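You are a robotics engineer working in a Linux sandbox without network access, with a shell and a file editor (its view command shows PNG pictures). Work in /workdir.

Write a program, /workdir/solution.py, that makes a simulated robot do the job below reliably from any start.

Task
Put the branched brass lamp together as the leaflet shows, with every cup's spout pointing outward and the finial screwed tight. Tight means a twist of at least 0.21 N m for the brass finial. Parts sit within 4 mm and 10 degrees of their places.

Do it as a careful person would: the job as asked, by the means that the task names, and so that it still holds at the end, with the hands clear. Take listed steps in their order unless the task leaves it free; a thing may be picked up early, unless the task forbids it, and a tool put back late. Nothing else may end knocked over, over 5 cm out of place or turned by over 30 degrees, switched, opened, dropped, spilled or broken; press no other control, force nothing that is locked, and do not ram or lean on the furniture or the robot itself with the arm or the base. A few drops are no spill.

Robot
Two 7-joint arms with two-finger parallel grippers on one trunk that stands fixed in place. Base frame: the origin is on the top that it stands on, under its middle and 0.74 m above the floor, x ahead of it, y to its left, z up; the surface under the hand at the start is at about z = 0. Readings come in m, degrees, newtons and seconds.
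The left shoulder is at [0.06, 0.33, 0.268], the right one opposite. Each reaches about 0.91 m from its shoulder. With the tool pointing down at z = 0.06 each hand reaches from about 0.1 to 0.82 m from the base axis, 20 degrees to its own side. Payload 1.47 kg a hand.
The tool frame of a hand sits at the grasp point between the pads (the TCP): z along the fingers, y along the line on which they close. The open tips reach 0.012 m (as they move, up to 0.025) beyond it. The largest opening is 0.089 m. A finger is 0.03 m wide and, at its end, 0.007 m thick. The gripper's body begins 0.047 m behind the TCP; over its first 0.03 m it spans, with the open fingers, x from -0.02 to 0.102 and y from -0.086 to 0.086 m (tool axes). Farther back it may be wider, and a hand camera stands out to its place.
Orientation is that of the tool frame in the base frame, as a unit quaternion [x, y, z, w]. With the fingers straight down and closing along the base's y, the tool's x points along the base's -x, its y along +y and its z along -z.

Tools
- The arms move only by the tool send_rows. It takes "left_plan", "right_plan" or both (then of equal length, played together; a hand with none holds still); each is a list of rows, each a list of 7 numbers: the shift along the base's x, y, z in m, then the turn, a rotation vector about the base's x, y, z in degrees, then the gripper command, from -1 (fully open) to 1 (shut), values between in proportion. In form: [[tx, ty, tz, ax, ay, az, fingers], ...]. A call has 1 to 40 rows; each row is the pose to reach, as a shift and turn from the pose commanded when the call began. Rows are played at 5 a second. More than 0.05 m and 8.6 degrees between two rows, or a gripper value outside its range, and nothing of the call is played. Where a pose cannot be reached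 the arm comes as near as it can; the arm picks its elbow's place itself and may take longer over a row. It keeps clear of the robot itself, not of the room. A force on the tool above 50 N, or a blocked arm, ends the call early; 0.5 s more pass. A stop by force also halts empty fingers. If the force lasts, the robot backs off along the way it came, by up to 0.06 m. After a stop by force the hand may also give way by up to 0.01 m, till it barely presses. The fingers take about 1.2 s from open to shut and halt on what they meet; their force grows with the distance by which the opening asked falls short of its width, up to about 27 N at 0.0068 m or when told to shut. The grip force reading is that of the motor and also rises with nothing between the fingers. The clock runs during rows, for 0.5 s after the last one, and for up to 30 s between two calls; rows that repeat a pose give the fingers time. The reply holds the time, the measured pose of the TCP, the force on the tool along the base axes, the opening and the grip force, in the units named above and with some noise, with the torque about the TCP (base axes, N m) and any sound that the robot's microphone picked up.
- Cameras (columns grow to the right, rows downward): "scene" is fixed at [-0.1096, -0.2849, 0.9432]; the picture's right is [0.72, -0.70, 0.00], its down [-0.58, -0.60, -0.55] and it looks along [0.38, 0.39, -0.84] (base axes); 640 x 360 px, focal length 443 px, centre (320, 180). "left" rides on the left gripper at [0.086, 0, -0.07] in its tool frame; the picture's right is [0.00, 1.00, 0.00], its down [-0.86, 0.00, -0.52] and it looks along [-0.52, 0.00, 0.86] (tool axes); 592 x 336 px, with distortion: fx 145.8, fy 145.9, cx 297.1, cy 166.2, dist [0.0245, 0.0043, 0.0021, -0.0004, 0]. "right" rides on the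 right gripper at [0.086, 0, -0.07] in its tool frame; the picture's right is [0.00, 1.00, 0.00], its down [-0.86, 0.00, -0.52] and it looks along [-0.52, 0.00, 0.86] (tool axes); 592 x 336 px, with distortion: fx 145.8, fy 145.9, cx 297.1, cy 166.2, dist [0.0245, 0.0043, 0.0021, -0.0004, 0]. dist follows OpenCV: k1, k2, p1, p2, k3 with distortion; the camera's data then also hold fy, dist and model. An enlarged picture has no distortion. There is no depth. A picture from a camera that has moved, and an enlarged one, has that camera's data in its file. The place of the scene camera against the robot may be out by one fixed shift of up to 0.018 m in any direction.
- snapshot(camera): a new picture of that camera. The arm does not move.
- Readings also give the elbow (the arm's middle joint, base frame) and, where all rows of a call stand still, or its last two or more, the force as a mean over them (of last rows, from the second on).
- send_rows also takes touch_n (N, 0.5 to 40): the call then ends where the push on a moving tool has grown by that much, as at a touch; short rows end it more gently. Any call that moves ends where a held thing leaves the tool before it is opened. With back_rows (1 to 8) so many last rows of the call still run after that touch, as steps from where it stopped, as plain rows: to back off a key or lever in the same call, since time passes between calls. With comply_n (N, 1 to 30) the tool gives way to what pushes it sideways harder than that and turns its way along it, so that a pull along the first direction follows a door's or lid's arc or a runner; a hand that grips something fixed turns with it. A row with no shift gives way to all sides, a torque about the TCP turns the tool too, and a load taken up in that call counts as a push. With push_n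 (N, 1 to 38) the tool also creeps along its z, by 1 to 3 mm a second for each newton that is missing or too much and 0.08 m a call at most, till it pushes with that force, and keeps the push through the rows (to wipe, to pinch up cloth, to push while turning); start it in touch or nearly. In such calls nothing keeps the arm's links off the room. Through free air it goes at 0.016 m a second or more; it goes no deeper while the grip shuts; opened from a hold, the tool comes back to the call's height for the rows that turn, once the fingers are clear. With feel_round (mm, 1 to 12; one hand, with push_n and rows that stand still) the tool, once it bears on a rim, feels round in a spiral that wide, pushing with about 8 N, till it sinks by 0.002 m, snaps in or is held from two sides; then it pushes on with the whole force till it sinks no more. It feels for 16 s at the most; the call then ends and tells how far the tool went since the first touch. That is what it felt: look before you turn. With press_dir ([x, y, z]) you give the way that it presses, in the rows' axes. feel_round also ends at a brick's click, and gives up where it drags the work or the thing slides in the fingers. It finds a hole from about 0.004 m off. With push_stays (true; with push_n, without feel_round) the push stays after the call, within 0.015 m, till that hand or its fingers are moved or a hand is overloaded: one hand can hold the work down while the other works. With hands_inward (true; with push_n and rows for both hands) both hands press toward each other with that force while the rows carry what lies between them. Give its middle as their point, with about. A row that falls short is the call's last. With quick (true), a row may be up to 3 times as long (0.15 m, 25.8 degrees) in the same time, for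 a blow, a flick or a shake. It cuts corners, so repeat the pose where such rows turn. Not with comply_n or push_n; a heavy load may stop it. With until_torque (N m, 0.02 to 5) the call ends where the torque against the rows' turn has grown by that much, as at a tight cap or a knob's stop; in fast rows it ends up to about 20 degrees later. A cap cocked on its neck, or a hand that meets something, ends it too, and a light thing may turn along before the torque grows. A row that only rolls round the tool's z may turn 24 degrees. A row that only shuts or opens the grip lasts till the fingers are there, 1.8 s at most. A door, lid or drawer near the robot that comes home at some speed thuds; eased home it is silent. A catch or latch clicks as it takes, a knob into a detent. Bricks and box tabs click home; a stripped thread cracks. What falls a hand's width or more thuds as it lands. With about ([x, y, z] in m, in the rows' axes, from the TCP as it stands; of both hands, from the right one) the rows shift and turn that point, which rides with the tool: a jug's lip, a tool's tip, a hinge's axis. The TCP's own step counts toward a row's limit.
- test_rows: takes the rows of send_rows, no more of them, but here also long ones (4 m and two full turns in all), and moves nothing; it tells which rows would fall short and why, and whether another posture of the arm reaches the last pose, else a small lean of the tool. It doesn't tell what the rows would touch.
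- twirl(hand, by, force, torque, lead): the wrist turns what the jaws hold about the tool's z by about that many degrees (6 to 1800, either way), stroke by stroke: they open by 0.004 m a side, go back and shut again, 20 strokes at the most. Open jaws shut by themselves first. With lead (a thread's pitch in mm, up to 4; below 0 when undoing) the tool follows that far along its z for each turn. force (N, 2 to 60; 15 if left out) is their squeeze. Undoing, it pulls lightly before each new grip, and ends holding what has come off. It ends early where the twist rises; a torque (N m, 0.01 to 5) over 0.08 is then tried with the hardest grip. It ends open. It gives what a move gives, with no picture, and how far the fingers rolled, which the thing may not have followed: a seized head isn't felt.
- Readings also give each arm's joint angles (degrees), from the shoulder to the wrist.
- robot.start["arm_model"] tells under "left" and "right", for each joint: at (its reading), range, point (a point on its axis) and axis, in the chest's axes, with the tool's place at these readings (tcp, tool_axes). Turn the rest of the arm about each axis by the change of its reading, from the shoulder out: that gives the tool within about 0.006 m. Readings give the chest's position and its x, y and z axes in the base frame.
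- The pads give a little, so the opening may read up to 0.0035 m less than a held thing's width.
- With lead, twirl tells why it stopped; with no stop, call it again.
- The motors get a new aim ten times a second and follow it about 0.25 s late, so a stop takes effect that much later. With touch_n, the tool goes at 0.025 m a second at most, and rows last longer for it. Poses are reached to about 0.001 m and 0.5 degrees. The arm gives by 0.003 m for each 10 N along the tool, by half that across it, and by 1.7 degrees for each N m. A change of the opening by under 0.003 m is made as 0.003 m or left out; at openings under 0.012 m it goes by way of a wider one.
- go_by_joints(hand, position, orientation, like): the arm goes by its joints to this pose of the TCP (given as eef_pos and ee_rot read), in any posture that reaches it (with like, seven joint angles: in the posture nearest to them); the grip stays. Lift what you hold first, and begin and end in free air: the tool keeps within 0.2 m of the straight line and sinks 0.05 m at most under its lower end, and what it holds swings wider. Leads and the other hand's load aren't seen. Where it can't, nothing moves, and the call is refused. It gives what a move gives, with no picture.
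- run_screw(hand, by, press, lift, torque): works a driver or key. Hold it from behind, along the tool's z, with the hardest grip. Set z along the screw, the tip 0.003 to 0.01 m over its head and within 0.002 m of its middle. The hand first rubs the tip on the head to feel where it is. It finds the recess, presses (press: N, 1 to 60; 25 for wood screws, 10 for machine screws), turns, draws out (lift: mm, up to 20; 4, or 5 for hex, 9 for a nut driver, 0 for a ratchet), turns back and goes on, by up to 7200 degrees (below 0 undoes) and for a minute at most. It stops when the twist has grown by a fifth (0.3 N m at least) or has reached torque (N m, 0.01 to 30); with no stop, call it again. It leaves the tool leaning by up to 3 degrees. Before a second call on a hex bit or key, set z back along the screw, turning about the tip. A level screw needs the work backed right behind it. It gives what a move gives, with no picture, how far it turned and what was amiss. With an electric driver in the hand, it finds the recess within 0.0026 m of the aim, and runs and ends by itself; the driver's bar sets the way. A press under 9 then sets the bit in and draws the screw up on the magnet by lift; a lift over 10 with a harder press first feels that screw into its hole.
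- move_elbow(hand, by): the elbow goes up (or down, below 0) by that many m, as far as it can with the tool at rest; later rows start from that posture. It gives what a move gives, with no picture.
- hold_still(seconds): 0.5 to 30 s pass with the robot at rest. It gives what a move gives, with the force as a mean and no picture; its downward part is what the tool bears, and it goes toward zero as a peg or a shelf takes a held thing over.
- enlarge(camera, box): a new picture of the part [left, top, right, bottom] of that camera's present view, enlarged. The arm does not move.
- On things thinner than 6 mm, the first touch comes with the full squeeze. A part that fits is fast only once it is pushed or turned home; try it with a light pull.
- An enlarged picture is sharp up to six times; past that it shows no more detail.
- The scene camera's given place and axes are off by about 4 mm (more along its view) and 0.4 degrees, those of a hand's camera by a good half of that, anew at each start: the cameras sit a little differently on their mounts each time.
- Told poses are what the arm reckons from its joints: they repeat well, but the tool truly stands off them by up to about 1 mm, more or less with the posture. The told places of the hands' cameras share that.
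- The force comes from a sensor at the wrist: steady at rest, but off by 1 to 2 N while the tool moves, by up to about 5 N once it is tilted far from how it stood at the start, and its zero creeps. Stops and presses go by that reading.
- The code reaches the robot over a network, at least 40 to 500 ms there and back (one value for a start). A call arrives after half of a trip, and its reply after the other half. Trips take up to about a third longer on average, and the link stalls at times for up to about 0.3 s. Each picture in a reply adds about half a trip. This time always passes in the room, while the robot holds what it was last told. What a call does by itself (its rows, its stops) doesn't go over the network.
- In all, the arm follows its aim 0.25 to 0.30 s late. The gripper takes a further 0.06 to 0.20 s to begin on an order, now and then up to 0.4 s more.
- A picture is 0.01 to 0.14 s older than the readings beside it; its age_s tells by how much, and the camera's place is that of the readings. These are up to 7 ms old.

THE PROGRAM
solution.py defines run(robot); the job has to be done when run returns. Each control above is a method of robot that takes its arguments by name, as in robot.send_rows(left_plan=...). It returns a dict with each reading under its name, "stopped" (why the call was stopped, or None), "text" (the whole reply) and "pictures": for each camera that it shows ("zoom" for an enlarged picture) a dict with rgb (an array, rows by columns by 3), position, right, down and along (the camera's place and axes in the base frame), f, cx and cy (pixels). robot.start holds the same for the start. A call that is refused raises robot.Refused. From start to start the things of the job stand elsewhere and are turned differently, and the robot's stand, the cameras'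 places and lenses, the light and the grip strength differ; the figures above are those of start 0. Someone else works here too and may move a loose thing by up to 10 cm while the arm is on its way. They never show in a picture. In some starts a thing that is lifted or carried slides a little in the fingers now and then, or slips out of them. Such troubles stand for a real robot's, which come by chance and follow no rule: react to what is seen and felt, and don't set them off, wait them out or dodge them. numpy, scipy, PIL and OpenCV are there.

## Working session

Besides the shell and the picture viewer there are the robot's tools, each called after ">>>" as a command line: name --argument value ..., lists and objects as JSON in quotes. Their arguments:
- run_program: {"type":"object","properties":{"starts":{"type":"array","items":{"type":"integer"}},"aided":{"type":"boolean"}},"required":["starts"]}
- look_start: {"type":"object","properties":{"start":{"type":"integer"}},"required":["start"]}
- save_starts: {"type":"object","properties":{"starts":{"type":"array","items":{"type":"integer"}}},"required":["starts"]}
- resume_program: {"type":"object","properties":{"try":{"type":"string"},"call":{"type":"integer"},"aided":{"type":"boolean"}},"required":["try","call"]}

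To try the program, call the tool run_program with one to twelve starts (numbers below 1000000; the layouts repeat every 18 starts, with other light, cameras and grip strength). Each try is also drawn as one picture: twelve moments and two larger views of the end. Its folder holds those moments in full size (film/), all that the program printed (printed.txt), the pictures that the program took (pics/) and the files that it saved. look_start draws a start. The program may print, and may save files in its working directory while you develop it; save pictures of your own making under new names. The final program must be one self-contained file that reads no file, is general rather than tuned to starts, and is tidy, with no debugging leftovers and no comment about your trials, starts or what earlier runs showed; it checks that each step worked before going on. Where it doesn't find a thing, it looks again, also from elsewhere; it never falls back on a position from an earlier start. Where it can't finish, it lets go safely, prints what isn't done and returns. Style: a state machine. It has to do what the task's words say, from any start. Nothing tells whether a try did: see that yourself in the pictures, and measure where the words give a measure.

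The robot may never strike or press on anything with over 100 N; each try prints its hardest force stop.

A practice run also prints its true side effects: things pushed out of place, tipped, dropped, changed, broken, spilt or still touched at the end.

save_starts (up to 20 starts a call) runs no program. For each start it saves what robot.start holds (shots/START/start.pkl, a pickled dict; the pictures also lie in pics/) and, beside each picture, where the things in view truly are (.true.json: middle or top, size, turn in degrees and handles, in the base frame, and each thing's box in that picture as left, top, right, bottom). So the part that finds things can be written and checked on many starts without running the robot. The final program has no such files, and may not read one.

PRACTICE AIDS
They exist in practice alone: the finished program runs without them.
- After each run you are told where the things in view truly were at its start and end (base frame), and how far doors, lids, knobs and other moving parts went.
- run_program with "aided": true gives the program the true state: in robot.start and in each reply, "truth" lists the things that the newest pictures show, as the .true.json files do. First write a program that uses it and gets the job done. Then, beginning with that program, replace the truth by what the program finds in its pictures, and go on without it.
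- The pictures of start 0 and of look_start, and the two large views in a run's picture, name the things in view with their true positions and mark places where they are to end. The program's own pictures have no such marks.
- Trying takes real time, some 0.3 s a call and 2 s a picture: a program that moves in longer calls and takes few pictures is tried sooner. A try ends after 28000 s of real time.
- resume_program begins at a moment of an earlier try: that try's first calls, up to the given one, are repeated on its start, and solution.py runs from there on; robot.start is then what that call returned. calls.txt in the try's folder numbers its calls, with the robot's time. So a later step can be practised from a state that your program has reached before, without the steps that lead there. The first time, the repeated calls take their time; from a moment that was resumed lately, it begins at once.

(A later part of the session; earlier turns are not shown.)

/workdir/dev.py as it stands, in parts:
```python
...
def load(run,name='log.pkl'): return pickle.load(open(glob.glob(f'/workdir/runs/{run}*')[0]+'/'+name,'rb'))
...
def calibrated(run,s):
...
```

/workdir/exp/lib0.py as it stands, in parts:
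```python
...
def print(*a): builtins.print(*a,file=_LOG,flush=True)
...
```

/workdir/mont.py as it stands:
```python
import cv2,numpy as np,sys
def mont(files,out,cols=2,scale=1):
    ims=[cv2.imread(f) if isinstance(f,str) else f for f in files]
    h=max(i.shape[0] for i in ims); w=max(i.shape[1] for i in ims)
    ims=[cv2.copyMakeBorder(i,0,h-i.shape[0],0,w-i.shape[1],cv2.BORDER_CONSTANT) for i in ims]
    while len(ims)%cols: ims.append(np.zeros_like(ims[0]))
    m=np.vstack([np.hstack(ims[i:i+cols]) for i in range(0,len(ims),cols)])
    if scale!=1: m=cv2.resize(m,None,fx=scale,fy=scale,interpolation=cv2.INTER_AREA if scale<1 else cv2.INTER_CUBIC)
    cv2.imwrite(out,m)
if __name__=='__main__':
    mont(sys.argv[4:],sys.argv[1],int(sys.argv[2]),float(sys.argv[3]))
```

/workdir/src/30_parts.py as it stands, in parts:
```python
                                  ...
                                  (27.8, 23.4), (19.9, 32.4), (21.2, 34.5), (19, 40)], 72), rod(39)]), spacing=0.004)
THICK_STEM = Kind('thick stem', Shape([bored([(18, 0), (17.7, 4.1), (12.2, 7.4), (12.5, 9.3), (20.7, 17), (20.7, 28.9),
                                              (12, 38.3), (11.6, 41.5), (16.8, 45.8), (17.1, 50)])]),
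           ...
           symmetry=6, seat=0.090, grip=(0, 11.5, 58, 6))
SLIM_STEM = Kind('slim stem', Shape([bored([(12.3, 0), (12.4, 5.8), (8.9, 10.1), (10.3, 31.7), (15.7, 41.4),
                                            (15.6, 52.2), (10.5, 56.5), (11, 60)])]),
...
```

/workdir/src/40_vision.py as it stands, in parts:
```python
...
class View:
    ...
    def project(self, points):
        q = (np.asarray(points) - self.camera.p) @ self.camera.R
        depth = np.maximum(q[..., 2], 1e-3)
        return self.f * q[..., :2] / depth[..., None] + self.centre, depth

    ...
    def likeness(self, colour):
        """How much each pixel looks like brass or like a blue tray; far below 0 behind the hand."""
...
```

```bash
cd /workdir; cat exp/log.py exp/e6.py dev.py t12.py
```

```text
import builtins, pickle, time
np.set_printoptions(precision=4, suppress=True, linewidth=200)
_LOG = open('log.txt', 'w')
_VIEWS = []
_LINK = []
def log(*a): builtins.print(('%6.1f' % _LINK[0].readings['time']) if _LINK else '', *a, file=_LOG, flush=True)
_look = Hand.look
def _logged_look(self, points, *a, **k):
    v = _look(self, points, *a, **k)
    if not _LINK: _LINK.append(self.link)
    n = len(_VIEWS); v.number = n
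    cv2.imwrite('v%03d.png' % n, v.rgb[:, :, ::-1])
    _VIEWS.append(dict(f=v.f, centre=v.centre, tool=(v.tool.p, v.tool.R), mount=(self.mount.p, self.mount.R), hand=self.name, width=self.width,
                       time=self.link.readings['time'], truth=self.link.readings.get('truth'), joints=self.joints))
    pickle.dump(_VIEWS, open('views.pkl', 'wb'))
    return v
Hand.look = _logged_look
def run(robot):
    link=Link(robot); _LINK.append(link); H=[Hand(link,n) for n in ('left','right')]
    F=np.array([t for k in ('truth',) for t in robot.start[k] if 'foot' in t['name']][0]['centre'])*[1,1,0]
    for h in H:
        h.glide(h.pose.shifted(UP*0.06))
    def go(h,p,az=0,tilt=0):
        q,ok=h.chain.solve([Pose(p,facing(az,tilt))]); s=h.swing_to(q[0]); log(h.name,p,ok,np.round(q[0]),h.joints,s)
    for h in H:
        p=h.pose; h.glide(Pose([min(p.p[0],.5),p.p[1],.39],p.R))
    for h in sorted(H,key=lambda h:-h.side*h.pose.p[1]):
        go(h,[.36,h.side*.55,.4],h.side*165)
    for h in H:
        s=h.side
        h.look(h.pose([(x,y,z) for x in (-.018,.018) for y in (-.06,.06) for z in (-.03,.015)]))
        h.look(np.array([(x,y,z) for x in (.42,.68) for y in (-.2,.3) for z in (0,.28)]),1)
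        area=np.array([(x,s*y,0) for x in (.05,.62) for y in (-.06,.68)])
        for c in [(.5,.52),(.36,.32),(.5,.1)]:
            go(h,[c[0]-.086,s*c[1],.38])
            h.look(area,3.3)
        for az in (0,-115,115):
            go(h,F+[0,s*.03,.36],s*az)
            h.look(F+np.array([(x,y,0) for x in (-.08,.08) for y in (-.08,.08)]))
        go(h,[.36,s*.6,.4],s*40)
import glob,os,sys,time
for _f in sorted(glob.glob('/workdir/src/[0-9]*.py')): exec(compile(open(_f).read(),_f,'exec'))
import pickle
TRACE=lambda *a:None
from mont import mont
np.set_printoptions(precision=4,suppress=True,linewidth=200)
def load(run,name='log.pkl'): return pickle.load(open(glob.glob(f'/workdir/runs/{run}*')[0]+'/'+name,'rb'))
def told(pic):
    return Pose(pic['position'],Rotation.from_matrix(np.array([pic['right'],pic['down'],pic['along']]).T).as_matrix())
def draw(view,items,im=None,gain=1.3,up=1,others=()):
    if im is None:
        im=np.clip(view.rgb[:,:,::-1]*float(gain),0,255).astype(np.uint8)
        if up!=1: im=cv2.resize(im,None,fx=up,fy=up,interpolation=cv2.INTER_CUBIC)
    for shape,pose in items:
        e=Edges(view,shape,pose,0.001,others)
        ok=(e.strength*np.exp(-.5*(e.offset/1.3)**2)).max(1)>.2 if len(e.points) else []
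        for p,k in zip(e.pixels,ok):
            cv2.circle(im,tuple(int(x) for x in np.round(((p+.5)*up-.5)*16)),16,(255,255,0) if k else (0,0,255),-1,cv2.LINE_AA,4)
    return im
def ortho(view,o,ex,ey,xr,yr,res=0.0001,grid=0.005,gain=1.0):
    xs=np.arange(xr[0],xr[1],res); ys=np.arange(yr[1],yr[0],-res)
    P=np.array(o)+xs[None,:,None]*np.array(ex)+ys[:,None,None]*np.array(ey)
    uv=view.project(P)[0].astype(np.float32)
    im=cv2.remap(np.clip(view.rgb[:,:,::-1]*float(gain),0,255).astype(np.uint8),uv,None,cv2.INTER_CUBIC)
    if grid:
        ov=im.copy()
        for x in np.arange(np.ceil(xr[0]/grid),xr[1]/grid)*grid:
            u=int(round((x-xr[0])/res)); cv2.line(ov,(u,0),(u,im.shape[0]),(255,255,255),1)
            for I in (im,ov): cv2.putText(I,'%d'%round(x*1e3),(u+1,12),0,.35,(0,255,255),1)
        for y in np.arange(np.ceil(yr[0]/grid),yr[1]/grid)*grid:
            v=int(round((yr[1]-y)/res)); cv2.line(ov,(0,v),(im.shape[1],v),(255,255,255),1)
            for I in (im,ov): cv2.putText(I,'%d'%round(y*1e3),(1,v-2),0,.35,(0,255,255),1)
        im=cv2.addWeighted(im,.7,ov,.3,0)
    return im
def toolpose(l,h=None):
    h=h or l['hand']; return Pose(l['r'][h+'_eef_pos'],Rotation.from_quat(l['r'][h+'_ee_rot']).as_matrix())
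from scipy.optimize import least_squares
def shapefit(make,v0,obs,prior=1.0,rounds=3,free=None,reach=0.0015):
    """obs: list of (views, pose, doubt or None, key); fits shape parameters and poses."""
    v=np.array(v0,float); v0=v.copy(); poses=[o[1] for o in obs]
    for rd in range(rounds):
        rows=[]
        for i,(views,_,D,key) in enumerate(obs):
            sh=make(v,key); shs=[make(v+0.05*np.eye(len(v))[j],key) for j in range(len(v))]
            if D is not None and rd==0: poses[i]=fit(views,sh,poses[i],D).pose
            for w in views:
                e=Edges(w,sh,poses[i],reach,count=500)
                if not len(e.points): continue
                def pts(s):
                    en=poses[i](s.points[sh.edges[e.edge]]); return en[:,0]+e.share[:,None]*(en[:,1]-en[:,0])
                Js=np.array([((pts(s)-e.points)*e.pull).sum(1)/0.05 for s in shs]).T
                Jp=np.zeros((len(Js),6*len(obs)))
                if D is not None: Jp[:,6*i:6*i+6]=np.c_[e.pull,np.cross(e.points-poses[i](sh.middle),e.pull)]@D
                rows.append((np.c_[Js*prior,Jp],e.offset,e.strength))
        J=np.vstack([r[0] for r in rows]); off=np.vstack([r[1] for r in rows]); st=np.vstack([r[2] for r in rows])**2
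        x=np.zeros(J.shape[1]); x0=np.r_[(v-v0)/prior,np.zeros(6*len(obs))]
        for wd in np.geomspace(4 if rd==0 else 2,1.2,15):
            miss=off-(J@x)[:,None]; W=st*np.exp(-.5*(miss/wd)**2); W/=W.sum(1,keepdims=True)+.1
            x+=np.linalg.solve(.25/wd**2*(J.T*W.sum(1))@J+np.eye(len(x)),.25/wd**2*(W*miss).sum(1)@J-(x+x0))
        for i,(views,_,D,key) in enumerate(obs):
            if D is not None:
                s=D@x[len(v)+6*i:len(v)+6*i+6]; poses[i]=poses[i].turned(Rotation.from_rotvec(s[3:]).as_matrix(),poses[i](make(v,key).middle)).shifted(s[:3])
        v=v+x[:len(v)]*prior
    print('rms',np.sqrt((W*miss**2).sum()/W.sum()),'inl',(W.sum(1)>.3).mean())
    return v,poses
def calib(ls):
    o=[]
    for l in ls:
        v=View(l['pic'],MOUNT); f=fit([v],fingers(l['r'][l['hand']+'_width']),Pose(),spread([.003,.003,.005],[.1,.1,.2],MOUNT.R),tries=100)
        C=MOUNT.inv()*f.pose.inv()*MOUNT; print('calib',l['hand'],l['tag'],C.p*1e3,Rotation.from_matrix(C.R).as_rotvec(degrees=True),round(f.found,2),f.count); o.append(C)
    return o
def views(run,start=None):
    d=glob.glob(f'/workdir/runs/{run}*' if start is None else f'/workdir/runs/{run}_start{start}')[0]
    out=[]
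    for n,l in enumerate(pickle.load(open(d+'/views.pkl','rb'))):
        tool=Pose(*l['tool']); v=View(cv2.imread(d+'/v%03d.png'%n)[:,:,::-1].copy(),l['f'],l['centre'],tool*Pose(*l['mount']),[(fingers(l['width']),tool)])
        v.tool=tool; v.info=l; v.number=n; out.append(v)
    return out
def truths(s):
    import json
    d={}
    for f in glob.glob(f'/workdir/shots/{s%18}/pics/*.true.json'):
        for t in json.load(open(f))['things']: d[(t['name'],tuple(t['centre']))]=t
    return list(d.values())
def calibrated(run,s):
    V=views(run,s); F=np.array([t for t in truths(s) if 'foot' in t['name']][0]['centre'])*[1,1,0]
    for k in (0,8):
        v=V[k]; w=v.info['width']; keep=v.beside; v.beside=[]
        f=fit([v],fingers(w),v.tool,spread([.003,.003,.005],[.1,.1,.3],v.camera.R),tries=100); v.beside=keep
        mount=f.pose.inv()*v.camera; A=[];b=[]
        for u in V[k+5:k+8]:
            u.camera=u.tool*mount
            g=fit([u],FOOT.shape,Pose(F),spread(.004,[.5,.5,0]))
            A.append(np.c_[np.eye(3),np.cross(g.pose.p-u.tool.p,u.tool.R.T).T]); b.append(g.pose.p)
        A=np.vstack(A+[np.c_[np.zeros((3,3)),np.eye(3)*.1]]); b=np.concatenate(b+[np.zeros(3)])
        x=np.linalg.lstsq(A,b,rcond=None)[0]
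        mount=mount.turned(Rotation.from_rotvec(x[3:]).as_matrix(),np.zeros(3))
        for u in V[k:k+8]: u.camera=u.tool*mount
    return V,F
from dev import *
import dev
def tr(top,trials,t): print('   %.2f'%top,np.round(t.middle,3),trials)
if len(sys.argv)>2: dev.TRACE=tr
ims=[]
for s in eval(sys.argv[1]):
    V,F=calibrated('010',s); S=V[2:5]+V[10:13]
    low,high=(.02,-.72,0),(.68,.72,.07)
    t0=time.time(); trays=find_trays(S[:3],(.02,-.1,0),high)+find_trays(S[3:],low,(.68,.1,.07)); t1=time.time(); leaf=find_leaflet(S[2::3]); t2=time.time()
    P=find_parts(S[:3],[FOOT]+LEAFLET_ORDER,(.02,-.12,0),high,[leaf]); P+=find_parts(S[3:],[FOOT]+LEAFLET_ORDER,low,(.68,.12,.07),[leaf]+P); t3=time.time()
    print(s,'times %.1f %.1f %.1f'%(t1-t0,t2-t1,t3-t2),[(t.pose.p,round(t.pose.yaw,1),TRAYS.index(t.kind)) for t in trays],leaf.pose.p,leaf.pose.yaw,len(P))
    T=truths(s)
    for t in T:
        if 'foot' in t['name']: continue
        p=min(P,key=lambda p:np.linalg.norm(p.middle-t['centre']))
        e=(p.middle-t['centre'])*1e3
        if np.linalg.norm(e)>5.5 or p.kind.name.split()[0] not in t['name']: print('     ',t['name'],p.kind.name,np.round(e,1),t['yaw'],round(p.pose.yaw),t['tilt'],round(p.pose.tilt))
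    for w in (S[2],S[5]): ims.append(draw(w,[(p.kind.shape,p.pose) for p in P+[leaf]],gain=1.7))
mont(ims,'m0.png',2,.85)
```

View /workdir/start0/pics/000_scene.png

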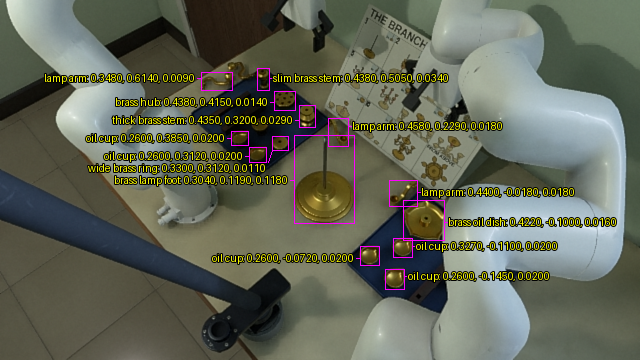

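```bash
cd /workdir; ls runs runs/010_start2 exp; python3 t12.py 2,12; cat mont.py; python3 -c "
import pickle
s=pickle.load(open('shots/0/start.pkl','rb'))
import pprint
pprint.pprint(s['arm_model']['left'],width=200,compact=True)
print(s.keys())"
```

```text
exp:
e1.py
e2.py
e3.py
e4.py
e5.py
e6.py
kin0.py
lib0.py
log.py

runs:
002_start7
003_start4
004_start7
005_start3
006_start7
007_start5
008_start3
009_start6
010_start11
010_start12
010_start17
010_start2
010_start5
010_start8

runs/010_start2:
calls.txt
film
film.png
log.txt
pics
printed.txt
solution.py
v000.png
v001.png
v002.png
v003.png
v004.png
v005.png
v006.png
v007.png
v008.png
v009.png
v010.png
v011.png
v012.png
v013.png
v014.png
v015.png
views.pkl
2 times 0.6 1.1 12.2 [(array([ 0.3497,  0.3704, -0.    ]), 0.1, 0), (array([ 0.3491, -0.2285, -0.    ]), 0.1, 1)] [0.52  0.035 0.   ] 0.0 20
      brass oil dish dish [4.6 5.1 0.3] -90.0 36 0 0
      oil cup cup [-6.5  0.3 -0.1] 0.0 -162 0 0
      lamp arm bead [18.6 34.3  1. ] 59.0 -115 15 89
12 times 0.6 1.0 13.4 [(array([ 0.343 ,  0.3563, -0.    ]), 1.4, 0), (array([ 0.3505, -0.2307, -0.    ]), 0.0, 1)] [0.524 0.1   0.   ] 0.0 19
      brass oil dish dish [1.2 6.5 0.2] -90.0 36 0 0
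import cv2,numpy as np,sys
def mont(files,out,cols=2,scale=1):
    ims=[cv2.imread(f) if isinstance(f,str) else f for f in files]
    h=max(i.shape[0] for i in ims); w=max(i.shape[1] for i in ims)
    ims=[cv2.copyMakeBorder(i,0,h-i.shape[0],0,w-i.shape[1],cv2.BORDER_CONSTANT) for i in ims]
    while len(ims)%cols: ims.append(np.zeros_like(ims[0]))
    m=np.vstack([np.hstack(ims[i:i+cols]) for i in range(0,len(ims),cols)])
    if scale!=1: m=cv2.resize(m,None,fx=scale,fy=scale,interpolation=cv2.INTER_AREA if scale<1 else cv2.INTER_CUBIC)
    cv2.imwrite(out,m)
if __name__=='__main__':
    mont(sys.argv[4:],sys.argv[1],int(sys.argv[2]),float(sys.argv[3]))
{'at': [64.37, -33.06, -51.81, 124.54, -25.93, 78.66, -156.93],
 'axis': [[0.0, 0.0, -1.0], [0.9016, 0.4325, 0.0], [0.2359, -0.4918, -0.8381], [0.2725, 0.8613, -0.4287], [-0.9021, 0.3837, 0.1973], [0.3913, 0.9202, -0.0001], [0.0008, -0.0002, 1.0]],
 'point': [[0.06, 0.33, 0.0], [0.06, 0.33, 0.0], [-0.0091, 0.4741, 0.2456], [0.0398, 0.4674, 0.2633], [0.3747, 0.3618, 0.264], [0.3747, 0.3618, 0.264], [0.4446, 0.3321, 0.167]],
 'range': [[-175.0, 175.0], [-116.0, 118.0], [-175.0, 175.0], [-3.0, 181.0], [-175.0, 175.0], [-95.0, 178.0], [-175.0, 175.0]],
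 'slides': [False, False, False, False, False, False, False],
 'tcp': [0.4445, 0.3321, 0.0172],
 'tool_axes': [[-1.0, -0.0005, 0.0008], [-0.0005, 1.0, 0.0002], [-0.0008, 0.0002, -1.0]]}
dict_keys(['stopped', 'text', 'time', 'left_eef_pos', 'left_ee_rot', 'left_ft_force', 'left_moment', 'left_width', 'left_grip_force', 'left_joint angles', 'left_elbow', 'right_eef_pos', 'right_ee_rot', 'right_ft_force', 'right_moment', 'right_width', 'right_grip_force', 'right_joint angles', 'right_elbow', 'chest position', 'chest axes', 'pictures', 'arm_model'])
```

View /workdir/m0.png

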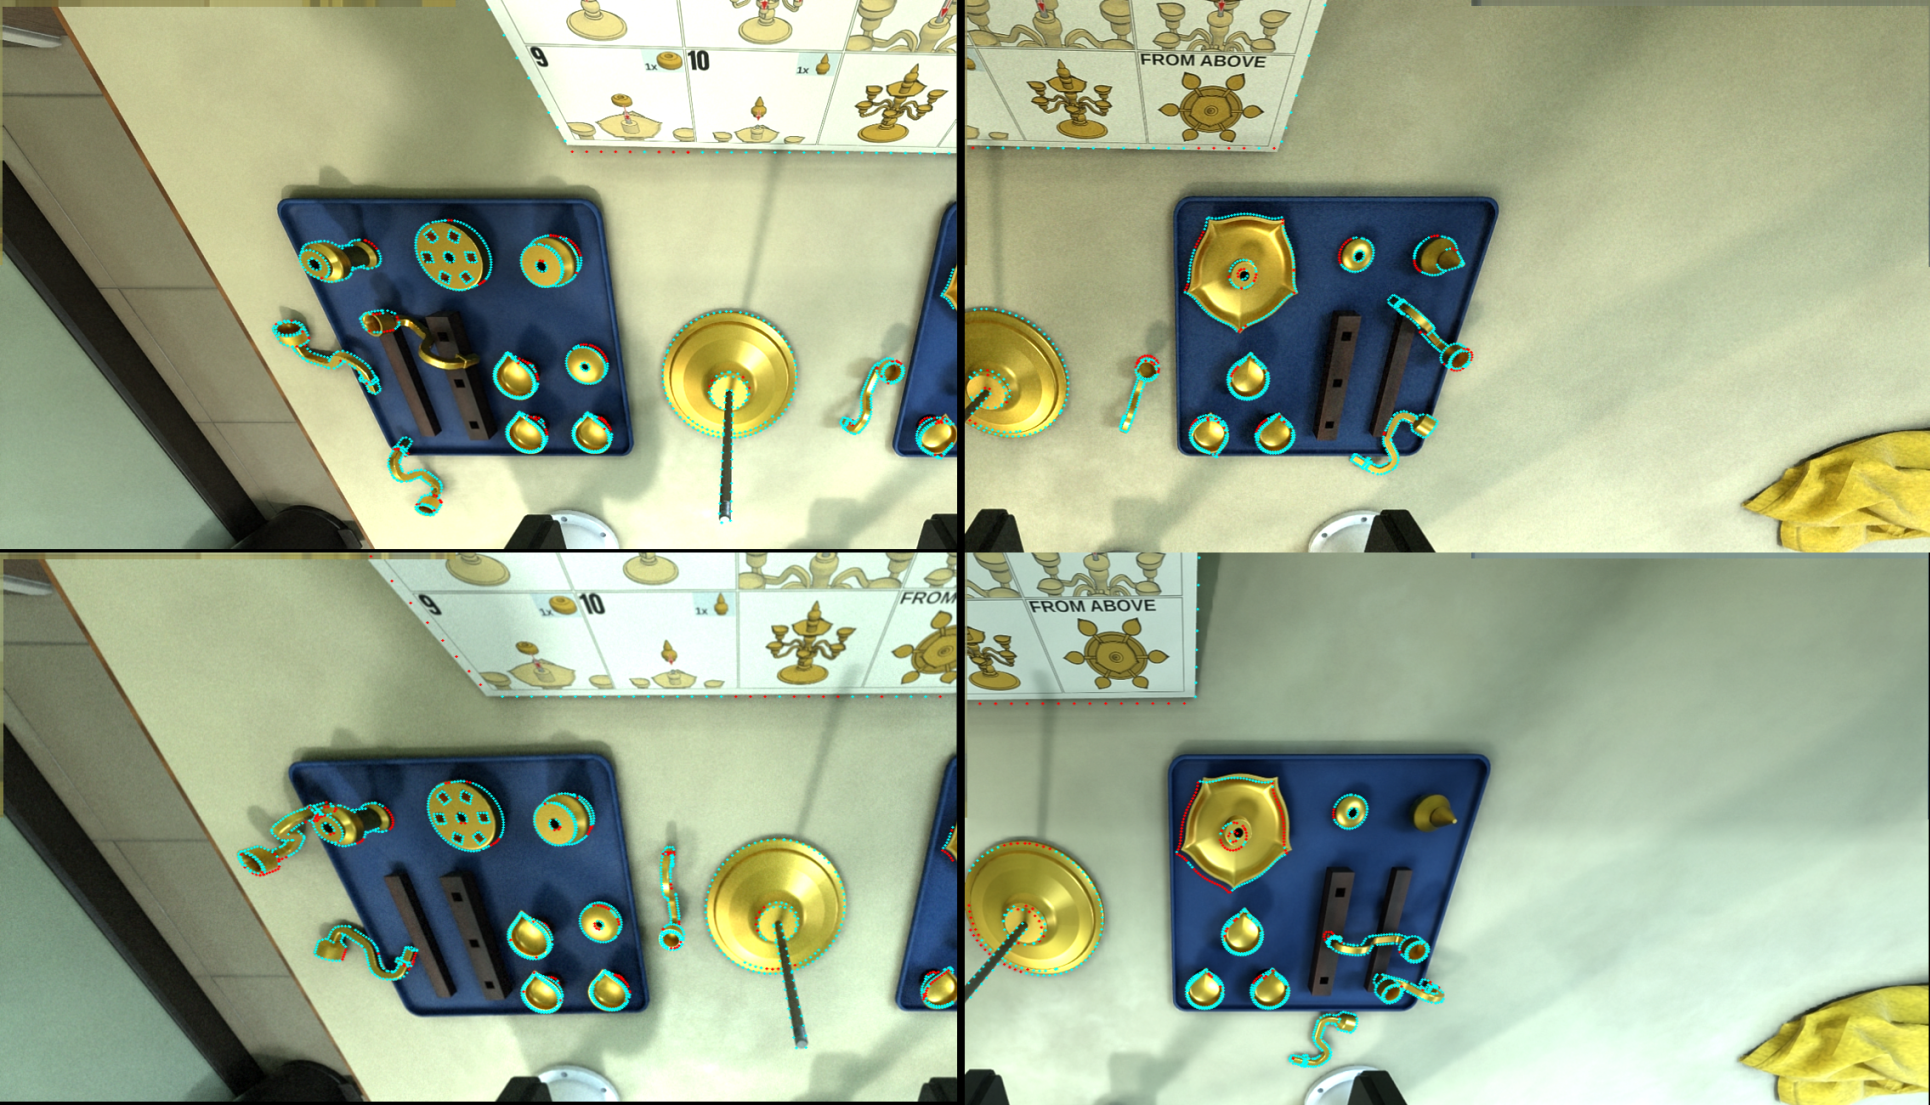

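```bash
cd /workdir; cat > t13.py <<'E'
from dev import *
ims=[]
for s in (12,5,17):
    V,F=calibrated('010',s)
    for v in V[10:13]:
        L=np.clip(v.likeness('brass'),0,1)
        c=v.project(np.array([.36,-.25,0]))[0].astype(int)
        sl=(slice(max(c[1]-210,0),c[1]+210),slice(max(c[0]-260,0),c[0]+260))
        ims.append(np.hstack([np.clip(v.rgb[sl][:,:,::-1]*1.5,0,255).astype(np.uint8),cv2.cvtColor((L[sl]*255).astype(np.uint8),cv2.COLOR_GRAY2BGR)]))
mont(ims,'m0.png',3,.6)
E
python3 t13.py; python3 t12.py 2 1 | cut -c1-220
```

```text
Traceback (most recent call last):
  File "/workdir/t12.py", line 6, in <module>
    for s in eval(sys.argv[1]):
             ~~~~^^^^^^^^^^^^^
TypeError: 'int' object is not iterable
```

View /workdir/m0.png

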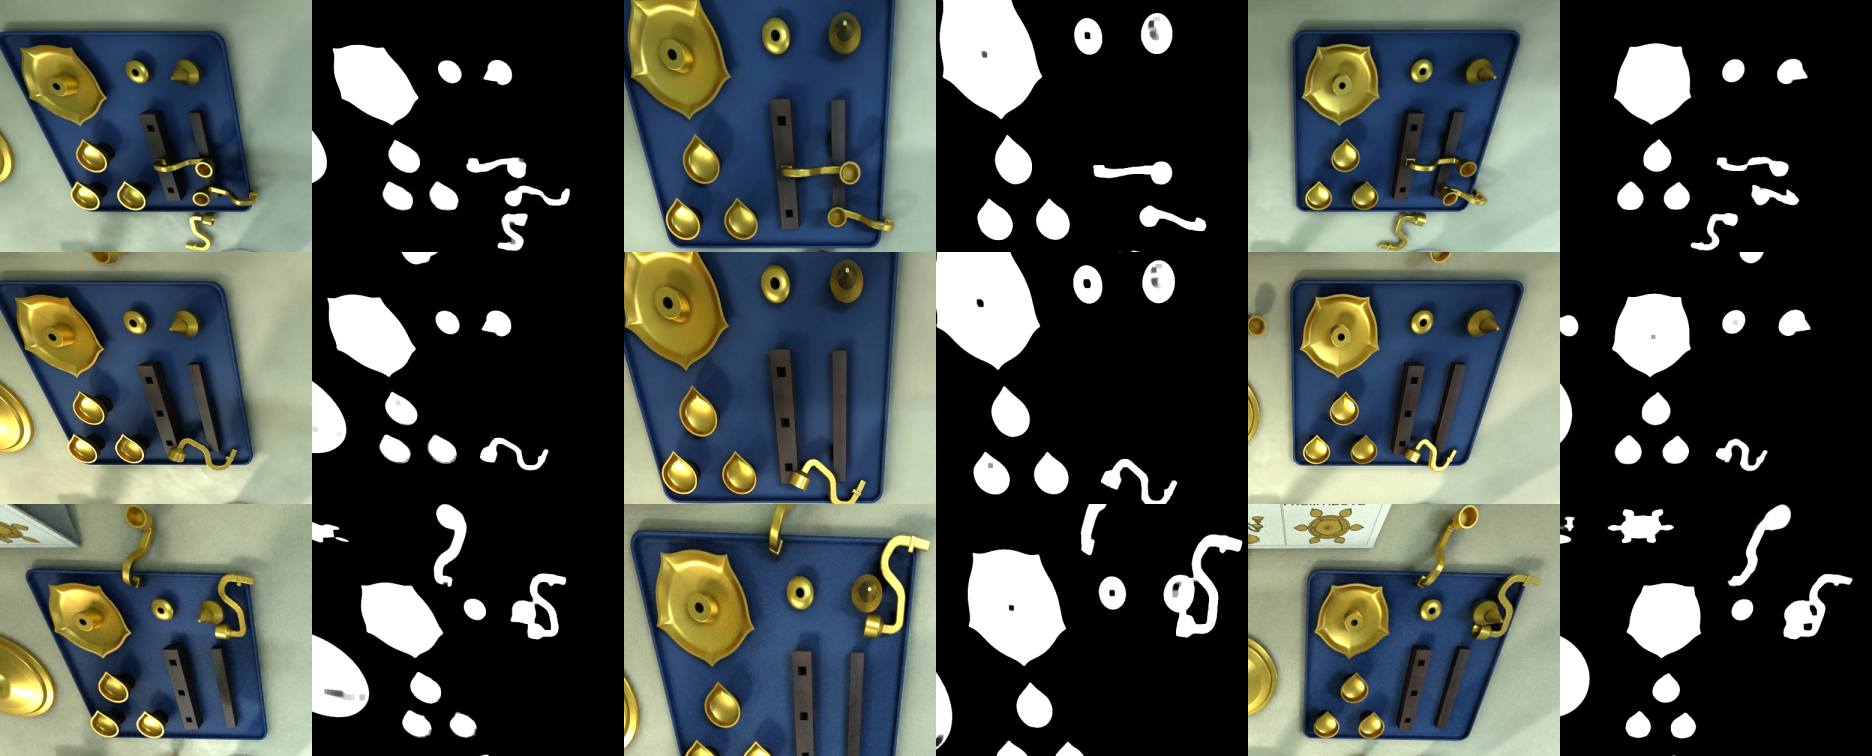

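```bash
cd /workdir; python3 t12.py 12, 1 | sed 's/thick stem/thick/g; s/slim stem/slim/g' | tr -d "'()" | cut -c1-200
```

```text
   1.00 [0.432 0.353 0.014] [0.94, hub, 0.64, hub, 0.94, hub, 0.94, hub, 0.39, cup, 0.38, cup, 0.38, cup, 0.35, cup]
   1.00 [0.321 0.316 0.02 ] [0.94, cup, 0.79, cup, 0.82, cup, 0.9, cup, 0.67, thick, 0.61, finial, 0.6, ring]
   1.00 [0.326 0.248 0.011] [0.89, ring, 0.0, cup, 0.0, cup, 0.0, cup, 0.0, cup]
   0.99 [0.255 0.245 0.016] [0.92, cup, 0.81, cup, 0.87, cup, 0.78, cup, 0.52, thick, 0.6, ring]
   0.99 [0.254 0.319 0.02 ] [0.94, cup, 0.85, cup, 0.87, cup, 0.87, cup, 0.59, thick]
   0.98 [0.335 0.063 0.117] [0.95, foot]
   0.95 [0.431 0.258 0.028] [0.43, cup, 0.5, cup, 0.57, cup, 0.55, cup, 0.93, thick, 0.53, ring, 0.48, slim, 0.0, finial, 0.4, bead]
   0.86 [0.429 0.444 0.034] [0.83, slim, 0.32, finial]
   0.81 [0.297 0.543 0.008] [0.38, bead]
   0.77 [ 0.25  -0.122  0.019] [0.51, bead, 0.58, cup, 0.7, cup, 0.7, cup, 0.73, cup]
   0.73 [0.393 0.559 0.012] [0.44, bead]
   0.71 [ 0.42  -0.107  0.011] [0.3, thick, 0.44, bead]
   0.71 [0.315 0.17  0.012] [0.39, bead]
   0.68 [ 0.438 -0.113  0.02 ] [0.39, cup, 0.29, ring, 0.35, cup, 0.35, cup, 0.41, cup, 0.33, bead]
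   0.67 [ 0.405 -0.109  0.015] [0.22, bead, 0.35, ring, 0.34, hub, 0.31, hub, 0.39, cup, 0.27, cup, 0.31, cup, 0.27, cup]
   0.65 [ 0.407 -0.128  0.007] [0.26, hub]
   0.64 [ 0.423 -0.144  0.016] [0.59, dish, 0.8, dish, 0.83, dish]
   0.58 [ 0.248 -0.133  0.013] [0.41, hub]
   0.51 [ 0.242 -0.127  0.015] [0.38, hub]
   0.94 [0.394 0.555 0.022] [0.67, bead, 0.59, bead, 0.69, bead, 0.63, bead]
   0.91 [0.414 0.524 0.019] [0.89, arm]
   0.89 [0.293 0.51  0.011] [0.95, arm, 0.95, arm, 0.95, arm, 0.94, arm]
   0.88 [0.32  0.171 0.025] [0.64, bead, 0.69, bead, 0.66, bead, 0.58, bead]
   0.88 [ 0.445 -0.093  0.04 ] [0.53, bead, 0.45, bead, 0.4, bead, 0.46, bead, 0.23, finial]
   0.81 [ 0.245 -0.131  0.024] [0.49, bead, 0.57, bead, 0.42, cup, 0.52, bead, 0.61, bead, 0.55, finial, 0.64, finial, 0.5, cup, 0.42, finial, 0.49, finial]
   0.80 [ 0.249 -0.14   0.01 ] [0.6, finial, 0.52, cup, 0.52, finial, 0.57, cup, 0.58, cup, 0.54, arm, 0.54, arm, 0.53, arm, 0.41, arm, 0.4, arm]
   0.79 [0.353 0.171 0.016] [0.86, arm, 0.86, arm, 0.85, arm, 0.87, arm, 0.25, arm]
   0.72 [ 0.258 -0.109  0.024] [0.54, finial, 0.5, bead, 0.47, bead, 0.45, bead, 0.52, bead, 0.39, finial, 0.45, finial, 0.42, finial, 0.54, cup, 0.29, arm]
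   0.71 [ 0.237 -0.124  0.011] [0.42, finial, 0.5, finial, 0.54, finial]
   0.70 [ 0.425 -0.089  0.038] [0.42, bead, 0.37, bead, 0.28, bead, 0.34, bead, 0.27, finial]
   0.67 [ 0.252 -0.129  0.01 ] [0.46, cup, 0.62, cup, 0.48, cup, 0.43, finial, 0.44, finial, 0.42, cup]
   0.65 [ 0.251 -0.155  0.023] [0.47, arm, 0.5, arm, 0.44, arm]
   0.61 [ 0.235 -0.109  0.013] [0.42, finial, 0.39, cup]
   0.61 [ 0.245 -0.151  0.016] [0.0, arm, 0.0, arm]
   0.60 [ 0.435 -0.082  0.036] [0.35, cup]
   0.58 [ 0.263 -0.097  0.036] [0.42, bead]
   0.57 [ 0.251 -0.164  0.016] [0.0, arm]
   0.54 [ 0.411 -0.095  0.037] [0.14, arm]
   0.52 [ 0.226 -0.155  0.013] [0.0, arm]
   0.51 [ 0.278 -0.139  0.033] [0.34, arm]
   0.51 [ 0.291 -0.116  0.04 ] [0.26, arm]
   0.50 [ 0.458 -0.104  0.039] [0.22, arm]
   1.00 [ 0.327 -0.16   0.018] [0.95, cup, 0.83, cup, 0.81, cup, 0.93, cup, 0.56, bead, 0.66, finial]
   1.00 [ 0.26  -0.195  0.018] [0.94, cup, 0.85, cup, 0.93, cup, 0.82, cup]
   0.98 [ 0.26  -0.123  0.019] [0.94, cup, 0.81, cup, 0.88, cup, 0.9, cup]
   0.95 [ 0.439 -0.256  0.011] [0.93, bead]
   0.88 [ 0.439 -0.326  0.032] [0.58, bead, 0.7, finial, 0.22, cup, 0.23, cup, 0.0, cup]
   0.83 [ 0.202 -0.295  0.007] [0.61, bead]
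   0.57 [ 0.38  -0.013  0.035] [0.12, finial]
   0.53 [ 0.318 -0.33   0.034] [0.3, finial]
   0.52 [ 0.396 -0.001  0.035] [0.15, finial]
   0.94 [ 0.172 -0.273  0.008] [0.97, arm]
   0.85 [ 0.38  -0.002  0.026] [0.34, hub, 0.45, ring, 0.47, ring, 0.46, ring, 0.44, ring, 0.27, hub, 0.3, hub, 0.41, hub, 0.27, slim, 0.32, finial]
   0.84 [0.392 0.004 0.028] [0.53, ring, 0.52, ring, 0.49, ring, 0.18, arm, 0.43, ring, 0.36, hub, 0.24, slim, 0.23, finial, 0.25, finial, 0.46, cup]
   0.83 [ 0.315 -0.297  0.034] [0.95, arm, 0.96, arm]
   0.83 [ 0.363 -0.016  0.046] [0.45, ring, 0.36, ring, 0.45, ring, 0.4, ring, 0.21, arm, 0.19, arm, 0.25, hub, 0.18, slim, 0.23, hub, 0.32, finial]
   0.73 [ 0.254 -0.37   0.025] [0.62, ring, 0.62, ring, 0.66, ring, 0.61, ring]
   0.72 [ 0.433 -0.313  0.011] [0.26, ring, 0.3, finial, 0.26, ring, 0.27, ring, 0.26, ring, 0.0, cup, 0.27, cup, 0.23, cup, 0.28, cup, 0.33, finial]
   0.72 [0.394 0.125 0.045] [0.18, ring, 0.25, ring]
   0.70 [ 0.266 -0.319  0.034] [0.44, ring, 0.51, ring, 0.39, ring, 0.42, ring, 0.38, cup, 0.33, cup, 0.34, cup, 0.46, slim, 0.39, cup]
   0.70 [ 0.394 -0.012  0.037] [0.34, cup, 0.36, cup, 0.41, cup, 0.25, hub, 0.44, cup]
   0.69 [ 0.425 -0.321  0.017] [0.3, finial, 0.18, cup]
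   0.69 [ 0.442 -0.341  0.019] [0.43, finial, 0.3, finial, 0.33, finial, 0.23, cup, 0.34, finial]
   0.65 [0.402 0.022 0.04 ] [0.2, arm, 0.12, finial]
   0.64 [ 0.349 -0.018  0.043] [0.37, ring, 0.27, ring, 0.18, slim]
   0.63 [ 0.26  -0.347  0.031] [0.92, arm, 0.89, arm, 0.92, arm]
   0.61 [ 0.448 -0.318  0.019] [0.2, cup, 0.21, cup, 0.24, cup]
   0.59 [ 0.375 -0.023  0.042] [0.37, cup]
   0.56 [ 0.435 -0.313  0.017] [0.17, cup]
   0.55 [ 0.405 -0.001  0.036] [0.25, cup]
12 times 0.5 0.9 12.3 [array[ 0.343 ,  0.3563, -0.    ], 1.4, 0, array[ 0.3505, -0.2307, -0.    ], 0.0, 1] [0.524 0.1   0.   ] 0.0 19
      brass oil dish dish [1.2 6.5 0.2] -90.0 36 0 0
```

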